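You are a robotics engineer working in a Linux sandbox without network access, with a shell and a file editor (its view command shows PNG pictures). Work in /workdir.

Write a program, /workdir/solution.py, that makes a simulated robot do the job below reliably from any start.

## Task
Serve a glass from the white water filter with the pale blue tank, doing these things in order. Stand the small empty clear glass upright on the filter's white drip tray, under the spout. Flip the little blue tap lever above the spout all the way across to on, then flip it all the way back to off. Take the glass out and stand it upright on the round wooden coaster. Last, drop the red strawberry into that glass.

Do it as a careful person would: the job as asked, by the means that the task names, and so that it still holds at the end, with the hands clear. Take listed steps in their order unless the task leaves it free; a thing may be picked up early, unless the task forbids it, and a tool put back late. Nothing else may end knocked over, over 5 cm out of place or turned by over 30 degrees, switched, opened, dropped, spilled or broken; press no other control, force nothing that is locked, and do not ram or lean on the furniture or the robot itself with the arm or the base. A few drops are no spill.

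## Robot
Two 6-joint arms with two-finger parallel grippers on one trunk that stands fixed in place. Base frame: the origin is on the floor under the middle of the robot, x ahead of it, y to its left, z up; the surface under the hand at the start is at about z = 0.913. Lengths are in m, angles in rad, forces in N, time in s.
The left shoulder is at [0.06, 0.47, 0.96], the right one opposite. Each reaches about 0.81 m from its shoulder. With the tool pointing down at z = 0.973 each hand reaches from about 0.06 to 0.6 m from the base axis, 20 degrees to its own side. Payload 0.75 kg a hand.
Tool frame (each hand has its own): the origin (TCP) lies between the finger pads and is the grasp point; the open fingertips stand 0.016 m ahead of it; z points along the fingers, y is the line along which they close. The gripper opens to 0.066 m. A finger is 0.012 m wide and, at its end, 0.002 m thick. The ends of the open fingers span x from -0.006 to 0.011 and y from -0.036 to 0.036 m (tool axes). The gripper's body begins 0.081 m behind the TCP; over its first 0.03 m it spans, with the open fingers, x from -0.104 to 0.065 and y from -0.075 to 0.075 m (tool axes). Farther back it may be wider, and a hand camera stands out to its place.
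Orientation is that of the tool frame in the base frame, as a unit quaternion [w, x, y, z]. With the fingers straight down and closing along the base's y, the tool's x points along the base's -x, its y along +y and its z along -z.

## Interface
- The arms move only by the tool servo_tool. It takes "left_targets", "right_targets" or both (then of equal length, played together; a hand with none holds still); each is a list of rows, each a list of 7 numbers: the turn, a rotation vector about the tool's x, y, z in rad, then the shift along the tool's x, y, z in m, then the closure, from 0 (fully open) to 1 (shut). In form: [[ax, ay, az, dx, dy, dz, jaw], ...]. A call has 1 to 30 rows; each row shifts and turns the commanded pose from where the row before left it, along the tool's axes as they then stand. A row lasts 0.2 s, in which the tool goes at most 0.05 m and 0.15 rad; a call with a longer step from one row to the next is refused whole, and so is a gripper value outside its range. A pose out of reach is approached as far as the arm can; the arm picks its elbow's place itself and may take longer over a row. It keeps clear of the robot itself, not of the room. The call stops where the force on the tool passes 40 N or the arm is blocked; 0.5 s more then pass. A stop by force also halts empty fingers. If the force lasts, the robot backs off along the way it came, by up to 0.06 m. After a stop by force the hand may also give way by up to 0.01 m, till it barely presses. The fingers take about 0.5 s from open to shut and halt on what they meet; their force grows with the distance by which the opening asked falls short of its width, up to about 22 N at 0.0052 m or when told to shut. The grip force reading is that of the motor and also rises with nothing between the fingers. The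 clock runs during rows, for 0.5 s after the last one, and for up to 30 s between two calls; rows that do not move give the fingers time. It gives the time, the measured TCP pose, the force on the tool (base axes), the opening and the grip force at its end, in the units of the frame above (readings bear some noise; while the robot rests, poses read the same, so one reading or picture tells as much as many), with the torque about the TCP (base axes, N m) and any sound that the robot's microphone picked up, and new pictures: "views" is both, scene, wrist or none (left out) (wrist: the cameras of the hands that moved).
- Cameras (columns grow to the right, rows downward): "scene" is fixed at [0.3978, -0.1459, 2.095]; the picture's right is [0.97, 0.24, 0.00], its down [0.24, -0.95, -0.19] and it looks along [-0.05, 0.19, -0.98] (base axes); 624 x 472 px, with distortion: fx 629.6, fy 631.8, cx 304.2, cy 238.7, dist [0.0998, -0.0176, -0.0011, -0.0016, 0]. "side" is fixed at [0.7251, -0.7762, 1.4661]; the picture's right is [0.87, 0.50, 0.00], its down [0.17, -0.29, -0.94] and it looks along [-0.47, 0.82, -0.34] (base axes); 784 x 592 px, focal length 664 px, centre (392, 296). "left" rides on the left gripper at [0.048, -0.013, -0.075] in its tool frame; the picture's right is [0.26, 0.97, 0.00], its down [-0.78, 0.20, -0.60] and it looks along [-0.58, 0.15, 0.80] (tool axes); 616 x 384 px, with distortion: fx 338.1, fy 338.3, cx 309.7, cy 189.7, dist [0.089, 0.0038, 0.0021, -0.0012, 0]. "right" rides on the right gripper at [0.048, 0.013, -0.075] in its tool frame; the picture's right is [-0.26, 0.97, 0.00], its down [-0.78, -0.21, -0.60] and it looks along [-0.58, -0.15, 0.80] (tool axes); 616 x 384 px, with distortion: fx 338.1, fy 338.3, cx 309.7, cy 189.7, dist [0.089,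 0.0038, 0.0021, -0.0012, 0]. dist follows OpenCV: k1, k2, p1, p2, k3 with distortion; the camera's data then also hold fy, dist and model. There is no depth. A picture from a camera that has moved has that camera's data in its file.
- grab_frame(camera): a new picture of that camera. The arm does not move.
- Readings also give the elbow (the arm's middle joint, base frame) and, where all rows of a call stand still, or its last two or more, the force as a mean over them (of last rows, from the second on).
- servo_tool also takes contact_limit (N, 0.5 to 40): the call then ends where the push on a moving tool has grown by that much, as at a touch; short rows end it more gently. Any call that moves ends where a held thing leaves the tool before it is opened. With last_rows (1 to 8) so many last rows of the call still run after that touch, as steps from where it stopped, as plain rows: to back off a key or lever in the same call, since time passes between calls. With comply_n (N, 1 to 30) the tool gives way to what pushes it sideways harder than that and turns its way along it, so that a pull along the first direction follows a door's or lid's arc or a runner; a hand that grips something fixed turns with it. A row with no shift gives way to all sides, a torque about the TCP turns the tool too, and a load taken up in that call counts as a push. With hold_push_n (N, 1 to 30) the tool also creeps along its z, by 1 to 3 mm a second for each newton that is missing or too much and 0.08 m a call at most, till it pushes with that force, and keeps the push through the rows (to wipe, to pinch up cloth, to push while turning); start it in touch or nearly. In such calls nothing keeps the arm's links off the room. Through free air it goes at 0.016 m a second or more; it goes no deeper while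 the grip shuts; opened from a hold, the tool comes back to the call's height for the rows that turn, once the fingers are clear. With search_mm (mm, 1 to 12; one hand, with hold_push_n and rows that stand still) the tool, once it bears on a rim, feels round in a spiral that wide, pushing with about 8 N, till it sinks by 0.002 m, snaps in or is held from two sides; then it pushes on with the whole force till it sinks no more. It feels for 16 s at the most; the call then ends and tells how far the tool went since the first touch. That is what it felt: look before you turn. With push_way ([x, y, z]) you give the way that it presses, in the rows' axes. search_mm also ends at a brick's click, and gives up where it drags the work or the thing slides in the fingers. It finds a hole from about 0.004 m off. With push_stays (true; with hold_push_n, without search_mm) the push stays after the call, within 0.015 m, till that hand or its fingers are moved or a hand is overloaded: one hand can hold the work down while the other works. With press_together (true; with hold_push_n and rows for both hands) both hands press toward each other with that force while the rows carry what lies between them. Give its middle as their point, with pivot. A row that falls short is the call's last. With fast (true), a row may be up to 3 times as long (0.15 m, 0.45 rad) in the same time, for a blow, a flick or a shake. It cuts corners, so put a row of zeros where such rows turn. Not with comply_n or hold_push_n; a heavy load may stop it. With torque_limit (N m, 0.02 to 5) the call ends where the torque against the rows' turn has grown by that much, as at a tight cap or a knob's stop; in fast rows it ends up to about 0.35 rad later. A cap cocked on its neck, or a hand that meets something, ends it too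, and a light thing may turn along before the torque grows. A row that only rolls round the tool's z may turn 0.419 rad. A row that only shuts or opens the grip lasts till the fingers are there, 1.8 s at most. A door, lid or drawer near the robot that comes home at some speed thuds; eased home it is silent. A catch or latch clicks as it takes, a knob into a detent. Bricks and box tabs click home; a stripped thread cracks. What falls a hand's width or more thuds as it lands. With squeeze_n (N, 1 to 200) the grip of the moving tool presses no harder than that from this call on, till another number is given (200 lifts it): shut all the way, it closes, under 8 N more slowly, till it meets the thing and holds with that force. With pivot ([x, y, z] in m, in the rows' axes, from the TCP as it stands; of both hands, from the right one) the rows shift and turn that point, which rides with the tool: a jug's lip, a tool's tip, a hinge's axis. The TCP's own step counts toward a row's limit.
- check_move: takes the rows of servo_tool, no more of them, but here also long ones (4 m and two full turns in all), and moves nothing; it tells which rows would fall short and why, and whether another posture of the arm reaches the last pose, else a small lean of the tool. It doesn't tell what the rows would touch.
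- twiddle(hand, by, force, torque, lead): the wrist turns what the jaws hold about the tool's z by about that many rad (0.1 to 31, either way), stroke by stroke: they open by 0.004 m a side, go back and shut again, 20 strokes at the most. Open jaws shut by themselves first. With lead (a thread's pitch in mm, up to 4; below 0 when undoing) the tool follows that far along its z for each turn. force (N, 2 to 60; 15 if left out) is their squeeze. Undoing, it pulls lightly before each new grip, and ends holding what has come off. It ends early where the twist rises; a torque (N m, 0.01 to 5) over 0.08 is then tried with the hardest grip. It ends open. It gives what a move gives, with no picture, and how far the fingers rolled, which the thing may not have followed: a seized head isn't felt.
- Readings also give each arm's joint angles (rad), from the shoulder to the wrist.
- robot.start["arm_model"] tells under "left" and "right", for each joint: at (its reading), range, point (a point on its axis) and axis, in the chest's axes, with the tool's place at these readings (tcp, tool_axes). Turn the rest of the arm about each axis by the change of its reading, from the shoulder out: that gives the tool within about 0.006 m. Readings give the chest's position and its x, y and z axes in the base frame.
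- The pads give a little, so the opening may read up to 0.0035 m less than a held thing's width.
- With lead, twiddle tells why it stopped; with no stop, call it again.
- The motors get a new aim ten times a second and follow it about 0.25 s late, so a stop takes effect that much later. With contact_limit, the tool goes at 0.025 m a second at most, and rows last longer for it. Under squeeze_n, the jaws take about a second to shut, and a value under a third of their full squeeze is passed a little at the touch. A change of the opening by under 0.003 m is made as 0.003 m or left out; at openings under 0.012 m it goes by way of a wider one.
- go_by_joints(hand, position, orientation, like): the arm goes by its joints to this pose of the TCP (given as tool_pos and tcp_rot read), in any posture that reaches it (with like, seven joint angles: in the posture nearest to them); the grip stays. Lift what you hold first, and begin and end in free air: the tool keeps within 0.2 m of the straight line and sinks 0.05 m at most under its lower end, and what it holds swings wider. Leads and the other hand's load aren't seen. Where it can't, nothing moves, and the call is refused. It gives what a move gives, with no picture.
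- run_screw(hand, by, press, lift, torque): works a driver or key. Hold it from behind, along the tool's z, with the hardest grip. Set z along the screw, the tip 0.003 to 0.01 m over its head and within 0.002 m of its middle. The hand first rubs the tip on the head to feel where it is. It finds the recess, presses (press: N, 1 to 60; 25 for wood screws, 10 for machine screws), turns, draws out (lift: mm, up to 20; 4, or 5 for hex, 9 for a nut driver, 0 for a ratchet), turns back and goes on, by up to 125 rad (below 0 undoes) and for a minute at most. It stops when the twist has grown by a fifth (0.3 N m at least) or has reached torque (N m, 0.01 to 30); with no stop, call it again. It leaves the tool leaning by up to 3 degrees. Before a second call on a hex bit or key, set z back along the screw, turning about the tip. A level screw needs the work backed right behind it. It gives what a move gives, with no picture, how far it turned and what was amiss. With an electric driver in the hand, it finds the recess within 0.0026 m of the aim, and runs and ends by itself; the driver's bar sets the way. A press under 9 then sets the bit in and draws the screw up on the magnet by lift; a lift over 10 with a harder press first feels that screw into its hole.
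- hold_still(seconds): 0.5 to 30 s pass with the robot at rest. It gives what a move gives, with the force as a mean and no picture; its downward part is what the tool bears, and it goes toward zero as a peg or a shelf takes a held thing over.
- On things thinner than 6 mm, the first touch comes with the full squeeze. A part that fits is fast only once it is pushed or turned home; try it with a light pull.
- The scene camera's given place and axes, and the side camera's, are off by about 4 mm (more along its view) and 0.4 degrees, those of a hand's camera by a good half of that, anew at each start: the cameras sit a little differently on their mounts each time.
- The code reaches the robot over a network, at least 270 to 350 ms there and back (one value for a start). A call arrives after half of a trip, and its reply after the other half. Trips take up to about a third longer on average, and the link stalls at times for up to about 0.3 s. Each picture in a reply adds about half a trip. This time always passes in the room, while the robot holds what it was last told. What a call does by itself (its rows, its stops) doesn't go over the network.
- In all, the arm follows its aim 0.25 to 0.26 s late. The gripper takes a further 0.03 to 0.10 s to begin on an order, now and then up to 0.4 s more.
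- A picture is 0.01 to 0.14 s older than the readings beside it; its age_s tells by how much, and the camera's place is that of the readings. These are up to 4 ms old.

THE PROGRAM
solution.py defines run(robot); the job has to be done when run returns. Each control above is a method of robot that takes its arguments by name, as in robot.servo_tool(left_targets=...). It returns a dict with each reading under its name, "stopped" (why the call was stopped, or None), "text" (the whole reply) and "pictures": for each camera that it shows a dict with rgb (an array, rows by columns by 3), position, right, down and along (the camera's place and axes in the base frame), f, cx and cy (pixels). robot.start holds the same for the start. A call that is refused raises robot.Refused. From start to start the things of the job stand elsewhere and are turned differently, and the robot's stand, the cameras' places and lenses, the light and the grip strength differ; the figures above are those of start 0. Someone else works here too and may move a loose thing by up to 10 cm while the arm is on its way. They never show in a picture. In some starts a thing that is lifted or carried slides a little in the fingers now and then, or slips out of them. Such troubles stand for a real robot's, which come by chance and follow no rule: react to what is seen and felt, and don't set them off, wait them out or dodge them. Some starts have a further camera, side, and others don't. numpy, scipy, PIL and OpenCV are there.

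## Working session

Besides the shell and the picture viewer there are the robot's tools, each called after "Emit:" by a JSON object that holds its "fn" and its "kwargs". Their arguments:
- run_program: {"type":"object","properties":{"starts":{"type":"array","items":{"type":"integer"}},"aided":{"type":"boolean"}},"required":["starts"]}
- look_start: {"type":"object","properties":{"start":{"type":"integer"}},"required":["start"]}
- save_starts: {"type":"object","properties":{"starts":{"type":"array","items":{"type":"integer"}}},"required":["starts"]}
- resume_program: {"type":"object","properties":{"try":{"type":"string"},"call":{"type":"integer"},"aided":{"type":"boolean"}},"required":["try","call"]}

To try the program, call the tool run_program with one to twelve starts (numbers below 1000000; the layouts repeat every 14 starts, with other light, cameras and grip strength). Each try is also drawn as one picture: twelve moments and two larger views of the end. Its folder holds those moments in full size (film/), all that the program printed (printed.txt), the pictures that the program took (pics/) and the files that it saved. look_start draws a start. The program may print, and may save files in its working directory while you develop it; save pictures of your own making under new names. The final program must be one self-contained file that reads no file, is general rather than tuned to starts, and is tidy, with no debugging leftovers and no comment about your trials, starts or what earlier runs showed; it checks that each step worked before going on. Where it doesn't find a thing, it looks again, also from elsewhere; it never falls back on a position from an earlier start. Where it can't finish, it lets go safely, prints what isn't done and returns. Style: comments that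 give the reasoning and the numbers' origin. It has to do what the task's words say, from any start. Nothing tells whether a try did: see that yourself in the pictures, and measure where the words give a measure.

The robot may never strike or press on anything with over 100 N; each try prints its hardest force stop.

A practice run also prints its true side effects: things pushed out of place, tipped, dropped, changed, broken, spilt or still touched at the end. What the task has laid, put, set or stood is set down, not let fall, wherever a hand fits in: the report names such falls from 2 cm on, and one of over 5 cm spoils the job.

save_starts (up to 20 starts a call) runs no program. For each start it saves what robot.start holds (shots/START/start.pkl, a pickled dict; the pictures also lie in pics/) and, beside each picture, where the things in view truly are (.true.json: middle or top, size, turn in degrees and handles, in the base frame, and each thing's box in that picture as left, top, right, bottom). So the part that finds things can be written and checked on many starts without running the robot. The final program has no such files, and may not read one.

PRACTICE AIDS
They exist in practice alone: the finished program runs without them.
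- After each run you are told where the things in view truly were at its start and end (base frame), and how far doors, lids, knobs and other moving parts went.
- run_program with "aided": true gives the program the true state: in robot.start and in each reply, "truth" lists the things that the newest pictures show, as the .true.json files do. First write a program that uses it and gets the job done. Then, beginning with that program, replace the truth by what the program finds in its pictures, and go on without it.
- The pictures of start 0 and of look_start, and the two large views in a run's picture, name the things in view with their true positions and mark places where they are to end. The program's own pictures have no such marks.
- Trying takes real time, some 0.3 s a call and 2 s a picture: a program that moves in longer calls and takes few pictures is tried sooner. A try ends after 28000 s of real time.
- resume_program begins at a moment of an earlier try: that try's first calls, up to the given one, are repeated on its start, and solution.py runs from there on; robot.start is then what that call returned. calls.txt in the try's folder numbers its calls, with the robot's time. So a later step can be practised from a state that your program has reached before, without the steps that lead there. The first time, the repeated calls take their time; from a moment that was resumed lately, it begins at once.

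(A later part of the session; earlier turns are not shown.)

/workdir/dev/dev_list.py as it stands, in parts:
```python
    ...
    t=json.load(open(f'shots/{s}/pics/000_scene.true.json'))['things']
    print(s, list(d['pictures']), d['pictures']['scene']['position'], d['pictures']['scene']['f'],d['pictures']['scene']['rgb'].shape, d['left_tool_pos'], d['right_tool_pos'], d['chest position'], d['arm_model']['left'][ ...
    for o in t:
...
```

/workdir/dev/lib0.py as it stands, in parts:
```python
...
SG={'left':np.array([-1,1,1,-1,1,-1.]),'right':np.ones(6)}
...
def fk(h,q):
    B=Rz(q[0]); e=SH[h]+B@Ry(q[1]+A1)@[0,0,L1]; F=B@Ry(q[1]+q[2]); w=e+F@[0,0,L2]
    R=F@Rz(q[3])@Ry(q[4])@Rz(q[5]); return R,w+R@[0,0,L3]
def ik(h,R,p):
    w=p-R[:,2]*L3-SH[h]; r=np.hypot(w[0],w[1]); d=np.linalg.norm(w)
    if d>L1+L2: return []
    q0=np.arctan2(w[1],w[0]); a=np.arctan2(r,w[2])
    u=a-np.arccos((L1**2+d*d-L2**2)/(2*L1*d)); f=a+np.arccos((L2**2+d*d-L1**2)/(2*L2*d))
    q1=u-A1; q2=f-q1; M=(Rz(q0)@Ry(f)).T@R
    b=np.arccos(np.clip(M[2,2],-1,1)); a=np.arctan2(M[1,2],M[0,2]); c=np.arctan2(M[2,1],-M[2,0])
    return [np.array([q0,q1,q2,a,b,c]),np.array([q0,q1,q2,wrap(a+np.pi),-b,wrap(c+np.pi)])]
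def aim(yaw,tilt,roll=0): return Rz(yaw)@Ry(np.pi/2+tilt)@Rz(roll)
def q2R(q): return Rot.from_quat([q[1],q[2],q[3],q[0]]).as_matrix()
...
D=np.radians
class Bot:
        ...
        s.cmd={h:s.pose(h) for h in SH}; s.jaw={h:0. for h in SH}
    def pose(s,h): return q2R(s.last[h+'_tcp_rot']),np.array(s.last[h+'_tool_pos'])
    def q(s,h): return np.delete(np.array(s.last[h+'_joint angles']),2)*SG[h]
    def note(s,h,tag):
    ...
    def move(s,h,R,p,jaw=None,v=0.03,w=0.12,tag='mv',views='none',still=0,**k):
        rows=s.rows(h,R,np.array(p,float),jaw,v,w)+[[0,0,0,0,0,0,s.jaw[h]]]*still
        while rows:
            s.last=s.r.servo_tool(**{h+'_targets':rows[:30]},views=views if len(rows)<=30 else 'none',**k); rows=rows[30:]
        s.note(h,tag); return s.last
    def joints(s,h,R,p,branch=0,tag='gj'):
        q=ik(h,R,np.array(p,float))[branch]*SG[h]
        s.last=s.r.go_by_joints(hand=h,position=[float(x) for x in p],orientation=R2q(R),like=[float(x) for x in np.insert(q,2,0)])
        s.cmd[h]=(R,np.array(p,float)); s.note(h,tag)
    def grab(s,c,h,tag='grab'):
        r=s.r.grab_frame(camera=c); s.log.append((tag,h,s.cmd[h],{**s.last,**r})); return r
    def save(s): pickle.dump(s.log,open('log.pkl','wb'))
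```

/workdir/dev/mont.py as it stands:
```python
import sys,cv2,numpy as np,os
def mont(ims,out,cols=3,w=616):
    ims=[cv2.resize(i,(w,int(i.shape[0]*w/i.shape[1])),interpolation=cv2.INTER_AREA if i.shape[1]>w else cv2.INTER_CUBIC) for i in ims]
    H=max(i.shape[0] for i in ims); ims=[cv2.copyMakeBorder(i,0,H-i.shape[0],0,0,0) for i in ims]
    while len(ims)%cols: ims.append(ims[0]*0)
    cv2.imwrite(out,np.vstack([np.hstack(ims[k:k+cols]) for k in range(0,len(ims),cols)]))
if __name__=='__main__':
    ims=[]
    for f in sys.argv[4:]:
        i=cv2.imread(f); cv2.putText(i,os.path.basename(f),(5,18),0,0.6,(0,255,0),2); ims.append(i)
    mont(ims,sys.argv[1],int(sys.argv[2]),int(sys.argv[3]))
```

View /workdir/pics/a.png

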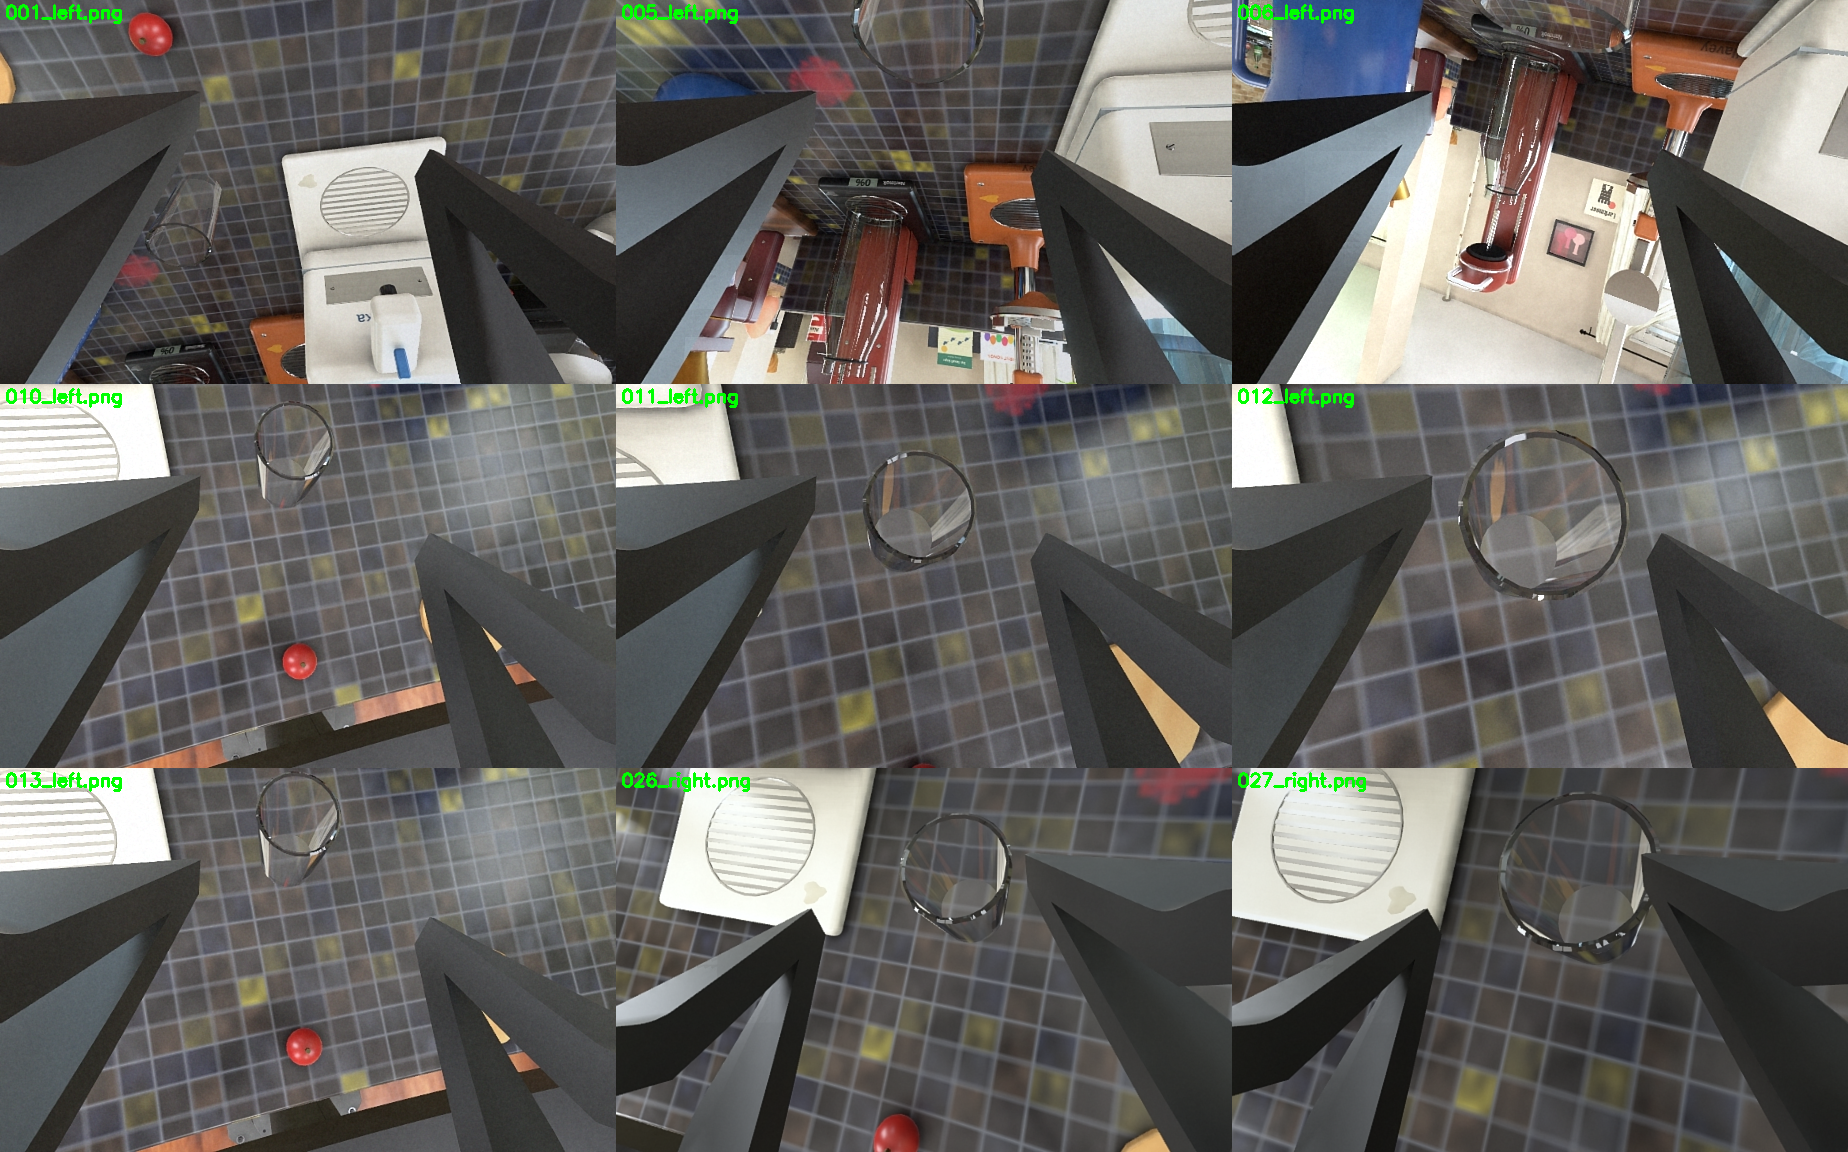

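```bash
cd /workdir; cat > dev/vis0.py <<'E'
import sys; sys.path.insert(0,'/workdir/dev')
from lib0 import *
from scipy.optimize import least_squares
ZC=0.913
class Cam:
    def __init__(s,p):
        s.rgb=p['rgb']; s.p=np.array(p['position'],float)
        u,_,v=np.linalg.svd(np.array([p['right'],p['down'],p['along']],float).T); s.R=u@v
        s.K=np.array([[p['f'],0,p['cx']],[0,p.get('fy',p['f']),p['cy']],[0,0,1.]]); s.d=np.array(p.get('dist',[0]*5),float)
    def moved(s,R,p):
        c=object.__new__(Cam); c.__dict__=dict(s.__dict__,R=R,p=p); return c
    def px(s,P):
        c=(np.asarray(P)-s.p)@s.R; z=np.maximum(c[...,2],1e-4); x=c[...,0]/z; y=c[...,1]/z
        x=np.clip(x,-3,3); y=np.clip(y,-3,3)
        r=x*x+y*y; k1,k2,p1,p2,_=s.d; rr=np.minimum(r,1.6); g=1+k1*rr+k2*rr*rr
        return np.stack([s.K[0,0]*(x*g+2*p1*x*y+p2*(r+2*x*x))+s.K[0,2],s.K[1,1]*(y*g+p1*(r+2*y*y)+2*p2*x*y)+s.K[1,2]],-1)
    def ray(s,uv):
        uv=np.asarray(uv,float); n=cv2.undistortPoints(uv.reshape(-1,1,2),s.K,s.d).reshape(uv.shape)
        return np.concatenate([n,np.ones_like(n[...,:1])],-1)@s.R.T
    def on(s,uv,z):
        r=s.ray(uv); return s.p+r*((z-s.p[2])/r[...,2:])
    def plan(s,img,x0,y0,n,m,res,z):
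        X,Y=np.meshgrid(x0+np.arange(n)*res,y0+np.arange(m)*res); uv=s.px(np.dstack([X,Y,X*0+z])).astype(np.float32)
        return cv2.remap(img,uv[...,0],uv[...,1],cv2.INTER_LINEAR,borderValue=0)
def feat(rgb,valid):
    f=np.log(rgb.astype(np.float32)+12); v=valid.astype(np.float32)
    B=lambda a,s: cv2.GaussianBlur(a,(0,0),s)
    f=np.dstack([f.mean(2),(f[...,0]-f[...,2])*1.0,(f[...,1]-0.5*(f[...,0]+f[...,2]))*1.5])
    h=f-B(f*v[...,None],9)/(B(v,9)[...,None]+1e-4)
    return np.clip(h,-.4,.4)*v[...,None]
def fingers(hand,shape):
    m=np.full(shape[:2],255,np.uint8)
    if hand=='left': P=[[(0,98),(204,85),(205,128),(30,384),(0,384)],[(428,143),(616,250),(616,384),(445,384),(410,178)]]
    else: P=[[(616,82),(404,80),(408,120),(590,384),(616,384)],[(196,135),(0,248),(0,384),(172,384),(215,165)]]
    for p in P: cv2.fillPoly(m,[np.array(p)],0)
    return cv2.erode(m,np.ones((9,9)))
RES=0.002;X0,Y0,NX,NY=0.2,-0.7,350,700
def ref(sc):
    im=sc.plan(sc.rgb,X0,Y0,NX,NY,RES,ZC); v=sc.plan(np.full(sc.rgb.shape[:2],255,np.uint8),X0,Y0,NX,NY,RES,ZC)>250
    return feat(im,v),v
def register(c,hand,F,dbg=False):
    F,FV=F; mask=fingers(hand,c.rgb.shape); c0=c
    for it,(S,H) in enumerate(((22,17),(5,12),(3,12))):
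        hgt=c.p[2]-ZC; sg=max(0.5,0.5*RES*338/hgt)
        im=c.plan(cv2.GaussianBlur(c.rgb,(0,0),sg),X0,Y0,NX,NY,RES,ZC); v=c.plan(mask,X0,Y0,NX,NY,RES,ZC)>250
        X,Y=np.meshgrid(X0+np.arange(NX)*RES,Y0+np.arange(NY)*RES); v&=np.hypot(X-c.p[0],Y-c.p[1])<max(2.2*hgt,.3)
        f=feat(im,v); cov=cv2.blur(v.astype(np.float32),(2*H+1,2*H+1)); M=[]
        st=10 if it else 12
        for i in range(H+S,NY-H-S,st):
            for j in range(H+S,NX-H-S,st):
                if cov[i,j]<0.8 or not v[i,j] or not FV[i,j]: continue
                r=cv2.matchTemplate(F[i-H-S:i+H+S+1,j-H-S:j+H+S+1],f[i-H:i+H+1,j-H:j+H+1],cv2.TM_CCOEFF_NORMED)
                a,b=np.unravel_index(r.argmax(),r.shape)
                if r[a,b]<0.4 or min(a,b)==0 or max(a,b)==2*S: continue
                sub=lambda l,m,n:0.5*(l-n)/(l-2*m+n-1e-9)
                M.append([X[i,j],Y[i,j],X[i,j]+(b-S+sub(*r[a,b-1:b+2]))*RES,Y[i,j]+(a-S+sub(*r[a-1:a+2,b]))*RES,r[a,b]])
        M=np.array(M)
        if len(M)<6: return None,0
        A=np.c_[M[:,:2],np.full(len(M),ZC)]; rays=(A-c.p)@c.R
        if it==0:
            Hm,inl=cv2.findHomography(M[:,:2],M[:,2:4],cv2.RANSAC,0.003)
            inl=inl.ravel()>0; M=M[inl]; rays=rays[inl]
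        def res(x):
            R=Rot.from_rotvec(x[:3]).as_matrix()@c.R; p=c.p+x[3:]; r=rays@R.T
            return ((p+r*((ZC-p[2])/r[:,2:]))[:,:2]-M[:,2:4]).ravel()/0.0006
        s=least_squares(res,np.zeros(6),loss='cauchy' if it else 'soft_l1',x_scale=[.01]*3+[.003]*3)
        c=c.moved(Rot.from_rotvec(s.x[:3]).as_matrix()@c.R,c.p+s.x[3:])
        e=np.hypot(*s.fun.reshape(-1,2).T)*0.6
        if dbg: print('  it',it,len(M),(e<1.2).sum(),np.median(e).round(2))
    return c,(e<1.2).sum()
if __name__=='__main__':
    log=pickle.load(open(sys.argv[1]+'/log.pkl','rb'))
    import json
    p=json.load(open(sys.argv[1]+'/pics/000_scene.json')); p['rgb']=cv2.imread(sys.argv[1]+'/pics/000_scene.png')[...,::-1].copy()
    F=ref(Cam(p))
    for tag,h,cmd,r in log:
        if h in r['pictures']:
            c=Cam(r['pictures'][h]); t=time.time(); c2,n=register(c,h,F)
            if c2 is None: print(h,'fail'); continue
            R=q2R(r[h+'_tcp_rot']); p=np.array(r[h+'_tool_pos']); dR=c2.R@c.R.T; pt=c2.p+dR@(p-c.p)
            rv=np.degrees(Rot.from_matrix(dR).as_rotvec())
            print(h,p.round(2),n,'tcp err',np.round((pt-p)*1e3,1),'rot base',rv.round(1),'tool',(R.T@rv).round(1),'q',np.degrees(np.delete(r[h+'_joint angles'],2)*SG[h]).round(0),round(time.time()-t,2))
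E
python3 dev/vis0.py runs/002_start0
python3 - <<'E'
import sys; sys.path.insert(0,'/workdir/dev')
from lib0 import *
log=pickle.load(open('/workdir/runs/002_start0/log.pkl','rb'))
pq={}
for tag,h,cmd,r in log:
    q=np.delete(r[h+'_joint angles'],2)*SG[h]; S=ik(h,*cmd); qc=min(S,key=lambda s:abs(s-q).sum())
    print(tag,h,'step',np.degrees(qc-pq.get(h,qc)).round(0),'err',np.degrees(q-qc).round(2),'fk',((fk(h,q)[1]-r[h+'_tool_pos'])*1e3).round(1)); pq[h]=qc
E
```

```text
left [0.3  0.15 1.16] 237 tcp err [-6.1  9.4 -2.8] rot base [ 1.3 -0.1  3.7] tool [-1.2  0.5 -3.7] q [-54.  13.  54.   1. 114. -29.] 1.19
left [0.44 0.03 1.08] 118 tcp err [-4.8  7.6 -4. ] rot base [-0.2  0.7  3.3] tool [-1.2  0.7 -3.1] q [-54.  30.  46.  15.  78. -29.] 0.56
left fail
left [0.36 0.05 1.15] 224 tcp err [-1.4  8.2 -2.3] rot base [-0.6  0.8  3.1] tool [ 1.5 -0.5 -2.9] q [-65.  10.  72.  30.  66. 137.] 0.63
left [0.43 0.03 1.08] 138 tcp err [-2.   7.8 -2.5] rot base [-0.5  0.8  2.9] tool [ 1.5 -0.6 -2.6] q [-58.  18.  74.  28.  53. 137.] 0.44
left [0.45 0.02 1.02] 64 tcp err [-2.2  7.  -2.3] rot base [-0.3  0.6  2.8] tool [ 1.6 -0.5 -2.3] q [-56.  23.  77.  31.  45. 134.] 0.31
left [0.36 0.05 1.13] 202 tcp err [-1.1  8.5 -2.6] rot base [-0.6  0.7  3.1] tool [ 1.5 -0.5 -2.9] q [-65.  10.  73.  30.  65. 136.] 0.59
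right [ 0.3  -0.15  1.16] 253 tcp err [-12.1  14.2   2.5] rot base [ 1.6 -2.  -5.4] tool [-0.6 -2.5  5.4] q [ 53.  13.  54.  -1. 113.  28.] 1.07
right [0.44 0.   1.08] 91 tcp err [-15.7  14.3   4. ] rot base [ 3.7 -1.2 -3.9] tool [-0.6 -2.6  4.8] q [ 56.  43.  24. -15.  89.  28.] 0.55
right fail
right [ 0.36 -0.05  1.14] 179 tcp err [-16.8  12.2   5.2] rot base [ 4.3 -0.2 -2.6] tool [1.  2.  4.6] q [  65.   10.   72.  -29.   66. -136.] 0.64
right [ 0.43 -0.    1.07] 72 tcp err [-14.5  17.3   5.9] rot base [ 2.3  0.5 -2.6] tool [-0.2  0.5  3.4] q [  59.   24.   66.  -29.   56. -137.] 0.44
right [0.45 0.01 1.02] 43 tcp err [-14.5  18.9   6. ] rot base [ 0.8  0.9 -2.4] tool [-0.9 -0.4  2.5] q [  58.   28.   68.  -31.   49. -134.] 0.48
right [ 0.37 -0.04  1.13] 167 tcp err [-16.7  12.4   5. ] rot base [ 4.3 -0.2 -2.6] tool [1.  2.  4.5] q [  64.   11.   72.  -30.   65. -136.] 0.63
mv left step [0. 0. 0. 0. 0. 0.] err [-0.79  0.1   0.66  0.52 -0.11 -0.69] fk [-0.1 -0.2 -0.2]
zero left step [0. 0. 0. 0. 0. 0.] err [-0.79  0.5   0.2   0.57  0.01 -0.69] fk [ 0.4 -0.3 -1. ]
zero left step [0. 0. 0. 0. 0. 0.] err [-0.79  0.5   0.08  0.57  0.01 -0.69] fk [ 0.5 -0.4 -0.6]
mv left step [ -1.  17.  -7.  14. -36.  -1.] err [-0.13  0.32  0.43  0.39  0.74  0.  ] fk [-0.  -0.4 -0.8]
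mv left step [ -7. -18.  51.  58. -43. -57.] err [-0.05  2.14 -0.39 -0.4   0.64  0.26] fk [ 0.5 -0.6 -0.4]
mv left step [ -3.  -3. -26. -43.  31.  43.] err [-0.3   1.24  1.06  0.93 -0.29 -0.56] fk [ 0.3 -0.7 -0.4]
gj left step [  0.   0.   0.   0.   0. 180.] err [-0.07  1.13  0.54 -0.04 -0.   -0.08] fk [ 0.3 -0.6  0.3]
zero left step [0. 0. 0. 0. 0. 0.] err [-0.02  1.13  0.48 -0.04 -0.    0.04] fk [ 0.8 -0.3  0.4]
mv left step [  7.   9.   3.  -1. -14.   1.] err [-0.15  0.55 -0.33 -0.19  0.59 -0.02] fk [ 0.6 -0.3 -0.3]
mv left step [ 1.  5.  3.  3. -8. -4.] err [-0.29  0.42 -0.24 -0.28  0.41  0.21] fk [ 0.2 -0.7 -0.5]
mv left step [ -8. -14.  -6.  -2.  21.   3.] err [-0.07  1.87  1.74  0.13 -0.69 -0.59] fk [ 0.3 -1.1 -0.3]
gj left step [  64.  -28.   20.  -30.   43. -137.] err [-0.04  1.38 -0.23  0.12 -0.21  0.59] fk [ 0.2  0.1 -0. ]
mv right step [0. 0. 0. 0. 0. 0.] err [-0.02 -0.3   1.17 -0.52 -0.51 -0.11] fk [-0.1  0.8 -0.4]
zero right step [0. 0. 0. 0. 0. 0.] err [-0.02 -0.01  0.66 -0.52 -0.28 -0.11] fk [ 0.3  0.4 -0.2]
zero right step [0. 0. 0. 0. 0. 0.] err [ 0.1  -0.01  0.66 -0.52 -0.28 -0.11] fk [-0.3  0.7 -0.3]
mv right step [  3.  28. -28. -15. -27.   0.] err [-0.05  1.67 -2.17 -0.4   1.78 -0.58] fk [ 0.8  0.3 -1.3]
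mv right step [  7. -25.  63. -54. -50.  55.] err [-0.1   2.73 -1.1   0.7   0.89 -1.04] fk [ 0.6  0.8 -0.3]
mv right step [  1.  -8. -18.  40.  29. -40.] err [ 0.19  1.93  1.34 -1.33 -0.57  0.79] fk [ 0.2  0.4 -0.1]
gj right step [   0.    0.    0.    0.    0. -180.] err [ 0.07  1.87  0.54  0.16 -0.    0.36] fk [ 0.7  0.9 -0.4]
zero right step [0. 0. 0. 0. 0. 0.] err [ 0.07  1.87  0.54  0.16 -0.    0.25] fk [ 0.5  0.9 -0.8]
mv right step [ -5.  15.  -6.   1. -10.  -0.] err [-0.04  0.26  1.01  0.17  0.15  0.08] fk [ 0.6  0.4 -1. ]
mv right step [-1.  4.  4. -2. -8.  4.] err [ 0.21  0.65 -0.62  0.38  0.45 -0.35] fk [ 0.7  0.5 -0.3]
mv right step [  6. -19.   3.   2.  17.  -3.] err [-0.27  2.56  0.94  0.04 -0.57  0.19] fk [-0.2  0.8 -0.6]
gj right step [-65. -28.  20.  30.  43. 136.] err [ 0.31  1.42 -0.23 -0.29 -0.14 -0.36] fk [ 0.4 -0.1 -0.5]
grab left step [0. 0. 0. 0. 0. 0.] err [ 0.07  1.04  0.17 -0.11 -0.09  0.47] fk [ 0.3 -0.2 -0.2]
```

```bash
cd /workdir; cat > dev/e2.py <<'E'
def run(robot):
    b=Bot(robot)
    def go(h,R,p,tag):
        S=ik(h,R,np.array(p,float)); print(np.degrees(S).round())
        b.joints(h,R,p,tag=tag); b.move(h,*b.cmd[h],tag=tag,views='wrist',still=1)
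    try:
        h='left'; lev=np.array([0.524,0.2,1.099])
        go(h,aim(D(-10),D(30),np.pi),[0.40,0.2,1.20],'a')
        b.move(h,aim(D(-5),D(15),np.pi),[0.40,0.2,1.10],views='wrist')
        b.move(h,aim(D(-5),D(10),np.pi),[0.40,0.2,1.20])
        R=aim(D(-65),D(35),np.pi)
        go(h,R,lev-R[:,2]*0.12+[0,0,0.04],'b')
        b.move(h,R,lev-R[:,2]*0.06+[0,0,0.01],views='wrist')
        R=aim(D(-85),D(10),np.pi)
        b.move(h,R,lev-R[:,2]*0.12+[-0.02,0,0.03],views='wrist')
        b.move(h,R,lev-R[:,2]*0.12+[-0.02,0,-0.01],views='wrist')
        b.move(h,aim(D(-70),D(25),np.pi),[0.33,0.33,1.22])
        # the right hand as a model
        go('right',aim(D(10),D(0),np.pi),[0.44,-0.10,1.12],'r')
        b.move(h,aim(D(-85),D(0),np.pi),[0.32,0.10,1.25],views='wrist')
        b.move(h,aim(D(-85),D(-30),np.pi),[0.34,0.10,1.16],views='wrist')
        b.move(h,aim(D(-85),D(0),np.pi),[0.32,0.10,1.25])
        b.move('right',aim(D(10),D(0),np.pi*1.5),[0.44,-0.10,1.16],views='wrist')
        b.move(h,aim(D(-85),D(-30),np.pi),[0.34,0.10,1.16],views='wrist')
        b.grab('side',h)
    finally: b.save()
E
cat dev/lib0.py dev/e2.py > solution.py
```

```text
(no output)
```

Emit:
{"fn": "run_program", "kwargs": {"starts": [0]}}

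```text
start 0: the program ran to its end; ended at 38 s after 18 calls; force stops 0; side effects: none; picture: runs/003_start0/film.png
truly, at the start (base frame, m): juice glass middle [0.467, 0.016, 0.956], turned -62.0 degrees; water filter stand top [0.5, 0.2, 0.929], turned -90.0 degrees; water filter tap middle [0.524, 0.2, 1.094], turned to -0.0 degrees (shut 0.0, open 38.0); coaster middle [0.311, -0.142, 0.916], turned -33.0 degrees; strawberry middle [0.302, 0.034, 0.93], turned -139.0 degrees; lemon half middle [0.4, -0.55, 0.931], turned -90.0 degrees; orange half middle [0.4, -0.65, 0.931], turned -90.0 degrees; batter jug middle [0.59, 0.494, 0.973], turned -120.0 degrees; orange half middle [0.4, -0.75, 0.931], turned -90.0 degrees; grounds cup middle [0.62, -0.4, 0.938], turned -90.0 degrees; teaspoon middle [0.608, -0.52, 0.918], turned -82.0 degrees; filter tank middle [0.633, 0.2, 1.158], turned -90.0 degrees; water pitcher middle [0.614, -0.237, 0.998], turned -110.0 degrees; mug middle [0.579, -0.743, 0.961], turned -130.0 degrees; coffee bean jar middle [0.67, -0.61, 0.973], turned -90.0 degrees
truly, at the end (base frame, m): juice glass middle [0.467, 0.016, 0.956], turned -62.0 degrees; water filter stand top [0.5, 0.2, 0.929], turned -90.0 degrees; water filter tap middle [0.524, 0.2, 1.094], turned to -0.0 degrees (shut 0.0, open 38.0); coaster middle [0.311, -0.142, 0.916], turned -33.0 degrees; strawberry middle [0.302, 0.034, 0.93], turned -139.0 degrees; water pitcher middle [0.614, -0.237, 0.998], turned -110.0 degrees; filter tank middle [0.633, 0.2, 1.158], turned -90.0 degrees; water filter middle [0.57, 0.2, 0.998], turned -90.0 degrees; soda maker bottle middle [0.83, -0.12, 1.043], turned -90.0 degrees; soda maker head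 middle [0.836, -0.12, 1.266], slid to 0.0 (shut 0.0, open 0.083)
truly, parts that move: water filter tap turns from 0 (shut) to 38 (open) degrees: -0 at the start, -0 to -0 on the way, -0 at the end; waffle iron switch turns from 0 (shut) to 38 (open) degrees: 0 at the start, 0 to 0 on the way, 0 at the end; waffle iron lid turns from 0 (shut) to 100 (open) degrees: -0 at the start, -0 to -0 on the way, -0 at the end; soda maker head slides from 0 (shut) to 83 (open) mm: 0 at the start, 0 to 0 on the way, 0 at the end
6.0] w 0.066 0.0 None
mv left t 5.8 p [0.4009 0.1992 1.0993] dp [ 0.9 -0.8 -0.7] dR [-0.3  0.6 -0.2] q [-59.  -8. 120.  87.  51.  74.] F [2.8, -0.5, 6.1] w 0.066 0.0 None
mv left t 7.8 p [0.4038 0.1951 1.1833] dp [  3.8  -4.9 -16.7] dR [2.1 1.4 0.1] q [-60. -11. 109.  81.  55.  90.] F [0.2, 0.0, -8.7] w 0.066 0.1 None
[[  -5.    0.   78.  -48.   74. -118.]
 [  -5.    0.   78.  132.  -74.   62.]]
b left t 11.5 p [0.4824 0.2889 1.2002] dp [-0.1 -0.2 -7.6] dR [0.6 0.7 0. ] q [  -6.    0.   78.  -47.   73. -118.] F [-14.8, -0.3, -12.4] w 0.066 0.0 None
b left t 12.9 p [0.4825 0.2888 1.2007] dp [ 0.  -0.3 -7.1] dR [0.6 0.7 0. ] q [  -6.    0.   78.  -47.   73. -118.] F [-14.6, -0.9, -10.5] w 0.066 0.0 None
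mv left t 14.5 p [0.5031 0.2457 1.1421] dp [-0.1  1.2 -1.3] dR [0.4 0.3 0.2] q [ -12.    4.   85.  -48.   61. -114.] F [3.0, 0.8, 7.3] w 0.066 0.0 None
mv left t 16.5 p [0.4934 0.3179 1.1419] dp [-0.3  0.2 -7.9] dR [0.7 1.2 0.3] q [  6.  13.  89. -79.  89. -80.] F [-16.7, -3.5, -3.7] w 0.066 0.1 None
mv left t 17.9 p [0.4938 0.3171 1.1082] dp [ 0.1 -0.6 -1.6] dR [ 0.4  0.2 -0.1] q [  6.  15.  93. -80.  88. -73.] F [3.5, 1.7, 5.0] w 0.066 0.0 None
mv left t 20.4 p [0.3364 0.332  1.2125] dp [ 6.4  2.  -7.5] dR [-0.4  1.2 -0.1] q [   9.  -26.  108.  -64.   84. -103.] F [5.2, -1.6, -1.7] w 0.066 0.0 None
[[  61.   10.  105. -109.   55.  -59.]
 [  61.   10.  105.   71.  -55.  121.]]
r right t 23.6 p [ 0.4419 -0.1024  1.118 ] dp [ 1.9 -2.4 -2. ] dR [ 0.7  0.5 -0.7] q [  61.   10.  105. -108.   56.  -59.] F [1.3, 2.9, 6.0] w 0.066 0.1 None
r right t 24.8 p [ 0.4418 -0.1022  1.1176] dp [ 1.8 -2.2 -2.4] dR [ 0.5  0.5 -0.5] q [  61.   10.  105. -108.   56.  -59.] F [0.2, 1.4, 5.1] w 0.066 0.1 None
mv left t 27.5 p [0.3195 0.1015 1.2397] dp [ -0.5   1.5 -10.3] dR [ 1.1  0.6 -0. ] q [-35. -12. 106. -92.  50. -86.] F [-9.0, 9.2, -6.5] w 0.066 0.0 None
mv left t 29.6 p [0.3409 0.1    1.1586] dp [ 0.9  0.  -1.4] dR [ 0.7 -0.  -0.1] q [ -36.    7.  122. -139.   82.  -36.] F [3.6, -1.6, 5.8] w 0.066 0.0 None
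mv left t 31.6 p [0.3245 0.0965 1.2307] dp [  4.5  -3.5 -19.3] dR [ 1.1  2.1 -0.3] q [-35. -10. 106. -93.  50. -85.] F [-1.3, -0.3, -7.9] w 0.066 0.1 None
mv right t 35.3 p [ 0.4431 -0.0972  1.1334] dp [  3.1   2.8 -26.6] dR [-3.1  1.5 -0.2] q [  61.    9.  102. -103.   54.   22.] F [-0.7, -1.0, -9.1] w 0.066 0.1 None
mv left t 37.3 p [0.3407 0.1    1.1581] dp [ 0.7  0.  -1.9] dR [ 0.8 -0.1 -0.1] q [ -36.    7.  122. -138.   82.  -36.] F [3.1, -1.0, 5.4] w 0.066 0.1 None
```

```bash
cd /workdir; ls runs/003_start0/pics/*.png | xargs -n1 basename | tr '\n' ' '; python3 dev/mont.py pics/a.png 3 616 $(ls runs/003_start0/pics/*left.png | tail -n +2); python3 dev/vis0.py runs/003_start0
```

```text
000_left.png 000_right.png 000_scene.png 000_side.png 002_left.png 003_left.png 008_left.png 009_left.png 010_left.png 012_left.png 016_right.png 017_left.png 018_left.png 021_right.png 023_left.png 024_side.png left [0.4 0.2 1.2] 188 tcp err [-1.   9.  -0.8] rot base [-1.6  0.4  2.7] tool [ 1.5 -0.1 -2.8] q [-55. -12.  96.  47.  56. 123.] 1.18
left [0.4 0.2 1.1] 58 tcp err [0.4 7.5 3.8] rot base [-2.7 -0.7  1.5] tool [ 0.8  1.  -2.9] q [-59.  -8. 120.  87.  51.  74.] 0.92
left [0.48 0.29 1.2 ] 232 tcp err [-6.7  2.7 -6.3] rot base [0.5 3.3 1. ] tool [-0.8 -1.8 -2.9] q [  -6.    0.   78.  -47.   73. -118.] 1.07
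left [0.5  0.25 1.14] 136 tcp err [-6.9  1.9 -5.6] rot base [0.3 3.2 0.8] tool [-0.9 -1.7 -2.7] q [ -12.    4.   85.  -48.   61. -114.] 0.83
left [0.49 0.32 1.14] 147 tcp err [-9.3 -1.3 -3.5] rot base [ 1.   3.6 -1.1] tool [-1.7 -1.3 -3.2] q [  6.  13.  89. -79.  89. -80.] 1.06
left [0.49 0.32 1.11] 88 tcp err [-8.7 -1.  -2. ] rot base [ 0.8  3.7 -1.3] tool [-1.9 -1.1 -3.3] q [  6.  15.  93. -80.  88. -73.] 0.85
right [ 0.44 -0.1   1.12] 131 tcp err [-21.4  13.8  -3.7] rot base [4.  2.  2.1] tool [ 2.1 -1.3  4.3] q [  61.   10.  105. -108.   56.  -59.] 0.6
left [0.32 0.1  1.24] 80 tcp err [-8.4 -0.3 -1.1] rot base [ 0.9  2.9 -1.6] tool [-1.7 -1.2 -2.8] q [-35. -12. 106. -92.  50. -86.] 0.54
left [0.34 0.1  1.16] 71 tcp err [-11.2   1.2   5.9] rot base [-0.3  2.1 -3.2] tool [-1.8  0.1 -3.4] q [ -36.    7.  122. -139.   82.  -36.] 0.39
right fail
left [0.34 0.1  1.16] 90 tcp err [-10.8   0.8   5.3] rot base [-0.2  2.1 -3.3] tool [-1.8  0.1 -3.4] q [ -36.    7.  122. -138.   82.  -36.] 0.36
```

View /workdir/pics/a.png

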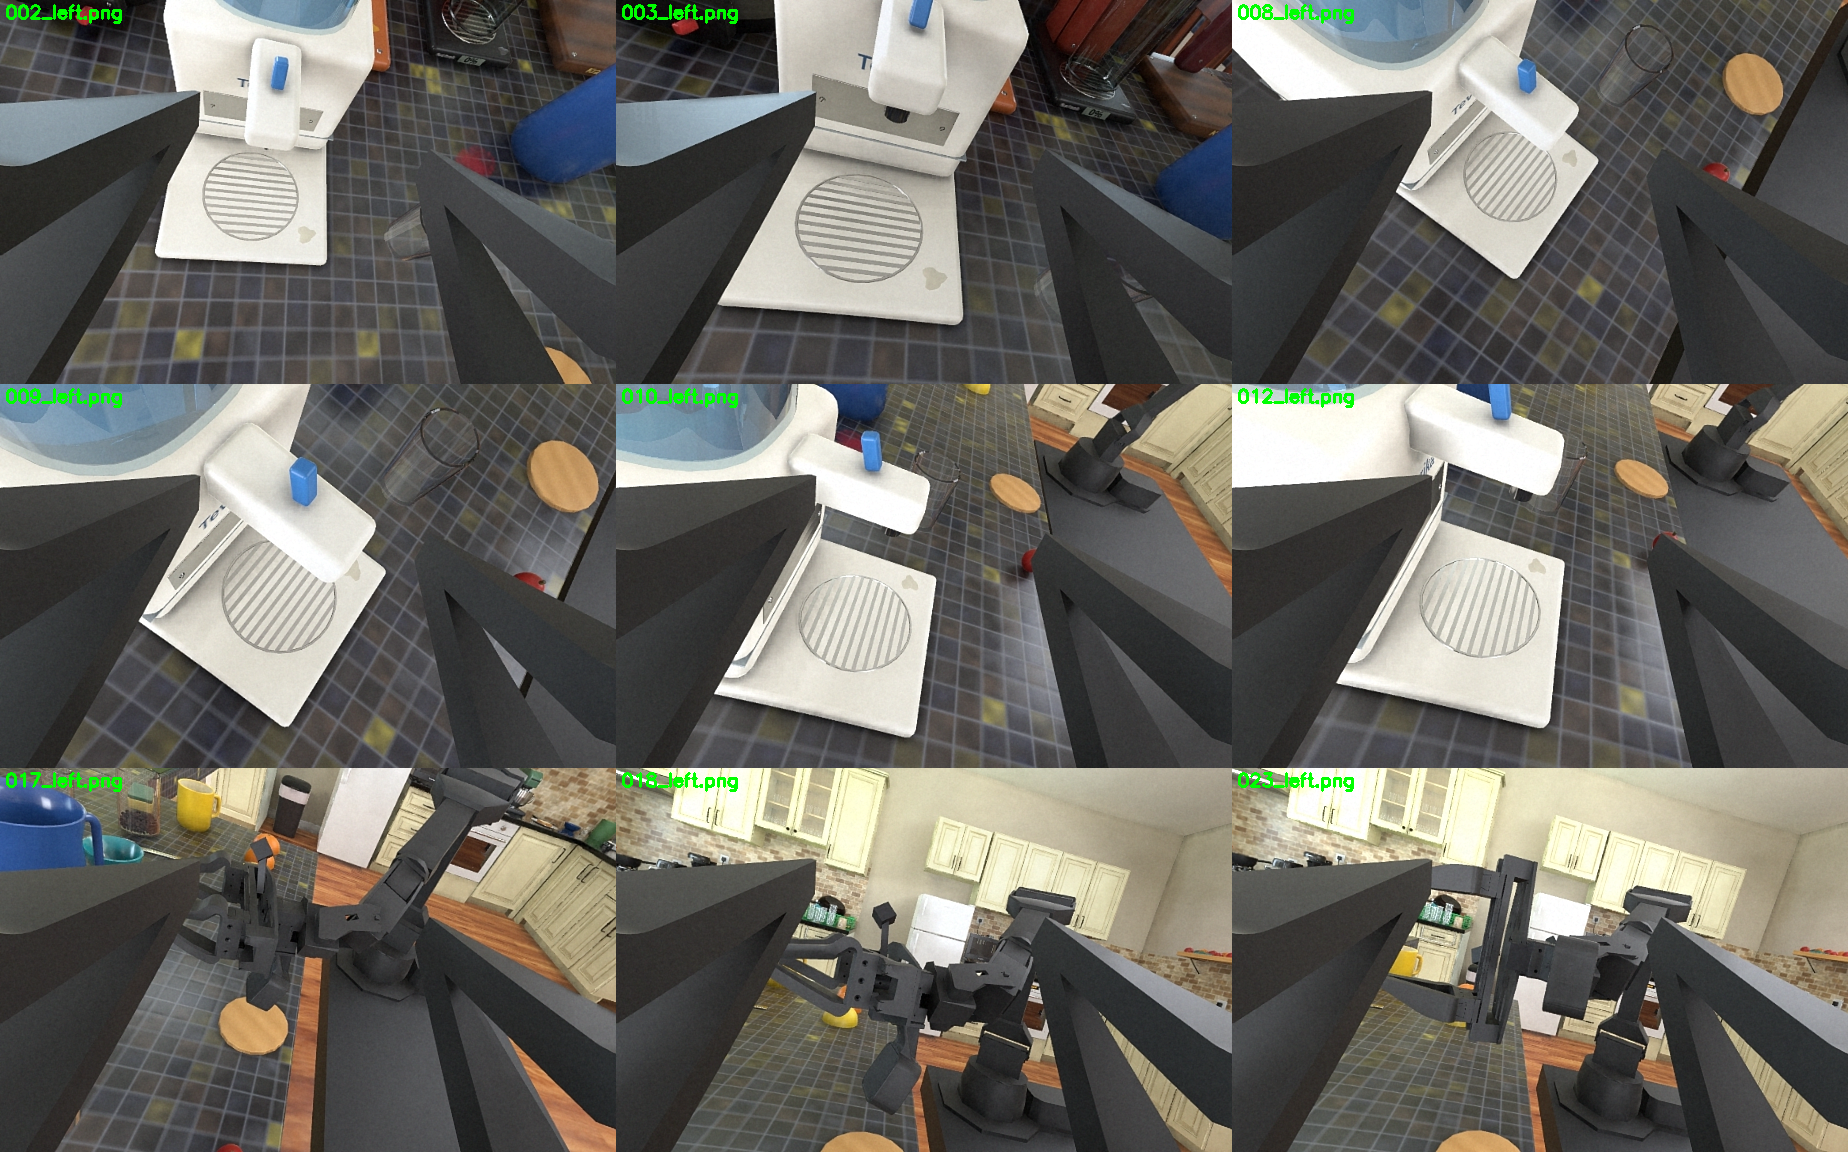

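```bash
cd /workdir; cat > dev/geo.py <<'E'
from vis0 import *
from mont import mont
import json
run='runs/003_start0'
log=pickle.load(open(run+'/log.pkl','rb'))
p=json.load(open(run+'/pics/000_scene.json')); p['rgb']=cv2.imread(run+'/pics/000_scene.png')[...,::-1].copy()
sc=Cam(p); F=ref(sc); C=[];PO=[]
for tag,h,cmd,r in log:
    if h=='left' and h in r['pictures'] and tag!='grab':
        c=Cam(r['pictures'][h]); C.append(register(c,h,F)[0]); PO.append((q2R(r['right_tcp_rot']),np.array(r['right_tool_pos'])))
def ortho(c,O,U,V,ur,vr,res=0.0003,step=0.02):
    u,v=np.meshgrid(np.arange(*ur,res),np.arange(vr[1],vr[0],-res)); P=np.array(O)+u[...,None]*np.array(U)+v[...,None]*np.array(V)
    uv=c.px(P).astype(np.float32); im=cv2.remap(c.rgb,uv[...,0],uv[...,1],cv2.INTER_CUBIC)[...,::-1].copy(); o=im.copy()
    for a in np.arange(np.ceil(ur[0]/step)*step,ur[1],step):
        x=int((a-ur[0])/res); cv2.line(o,(x,0),(x,9999),(0,0,255)); cv2.putText(im,'%d'%round(a*1e3),(x+2,12),0,.45,(0,200,0),1); cv2.putText(o,'%d'%round(a*1e3),(x+2,12),0,.45,(0,200,0),1)
    for a in np.arange(np.ceil(vr[0]/step)*step,vr[1],step):
        y=int((vr[1]-a)/res); cv2.line(o,(0,y),(9999,y),(0,0,255)); cv2.putText(im,'%d'%round(a*1e3),(2,y-2),0,.45,(0,200,0),1); cv2.putText(o,'%d'%round(a*1e3),(2,y-2),0,.45,(0,200,0),1)
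    return cv2.addWeighted(im,.6,o,.4,0)
X,Y,Z=np.eye(3)
ims=[ortho(C[1],[0,0,.929],X,Y,(.40,.60),(.105,.305)),ortho(C[0],[0,0,1.083],X,Y,(.45,.65),(.105,.305)),ortho(C[3],[0,0,1.083],X,Y,(.45,.65),(.105,.305)),
 ortho(C[5],[0,.207,0],X,Z,(.46,.58),(1.01,1.13),res=.00018,step=.01),ortho(C[4],[0,.211,0],X,Z,(.46,.58),(1.01,1.13),res=.00018,step=.01)]
R,p=PO[7]; ims.append(ortho(C[7],p+[-.021,.014,-.004],-R[:,2],R[:,0],(-.02,.26),(-.15,.13),res=.00042))
mont(ims,'pics/a.png',3,640)
E
python3 dev/geo.py
```

```text
(no output)
```

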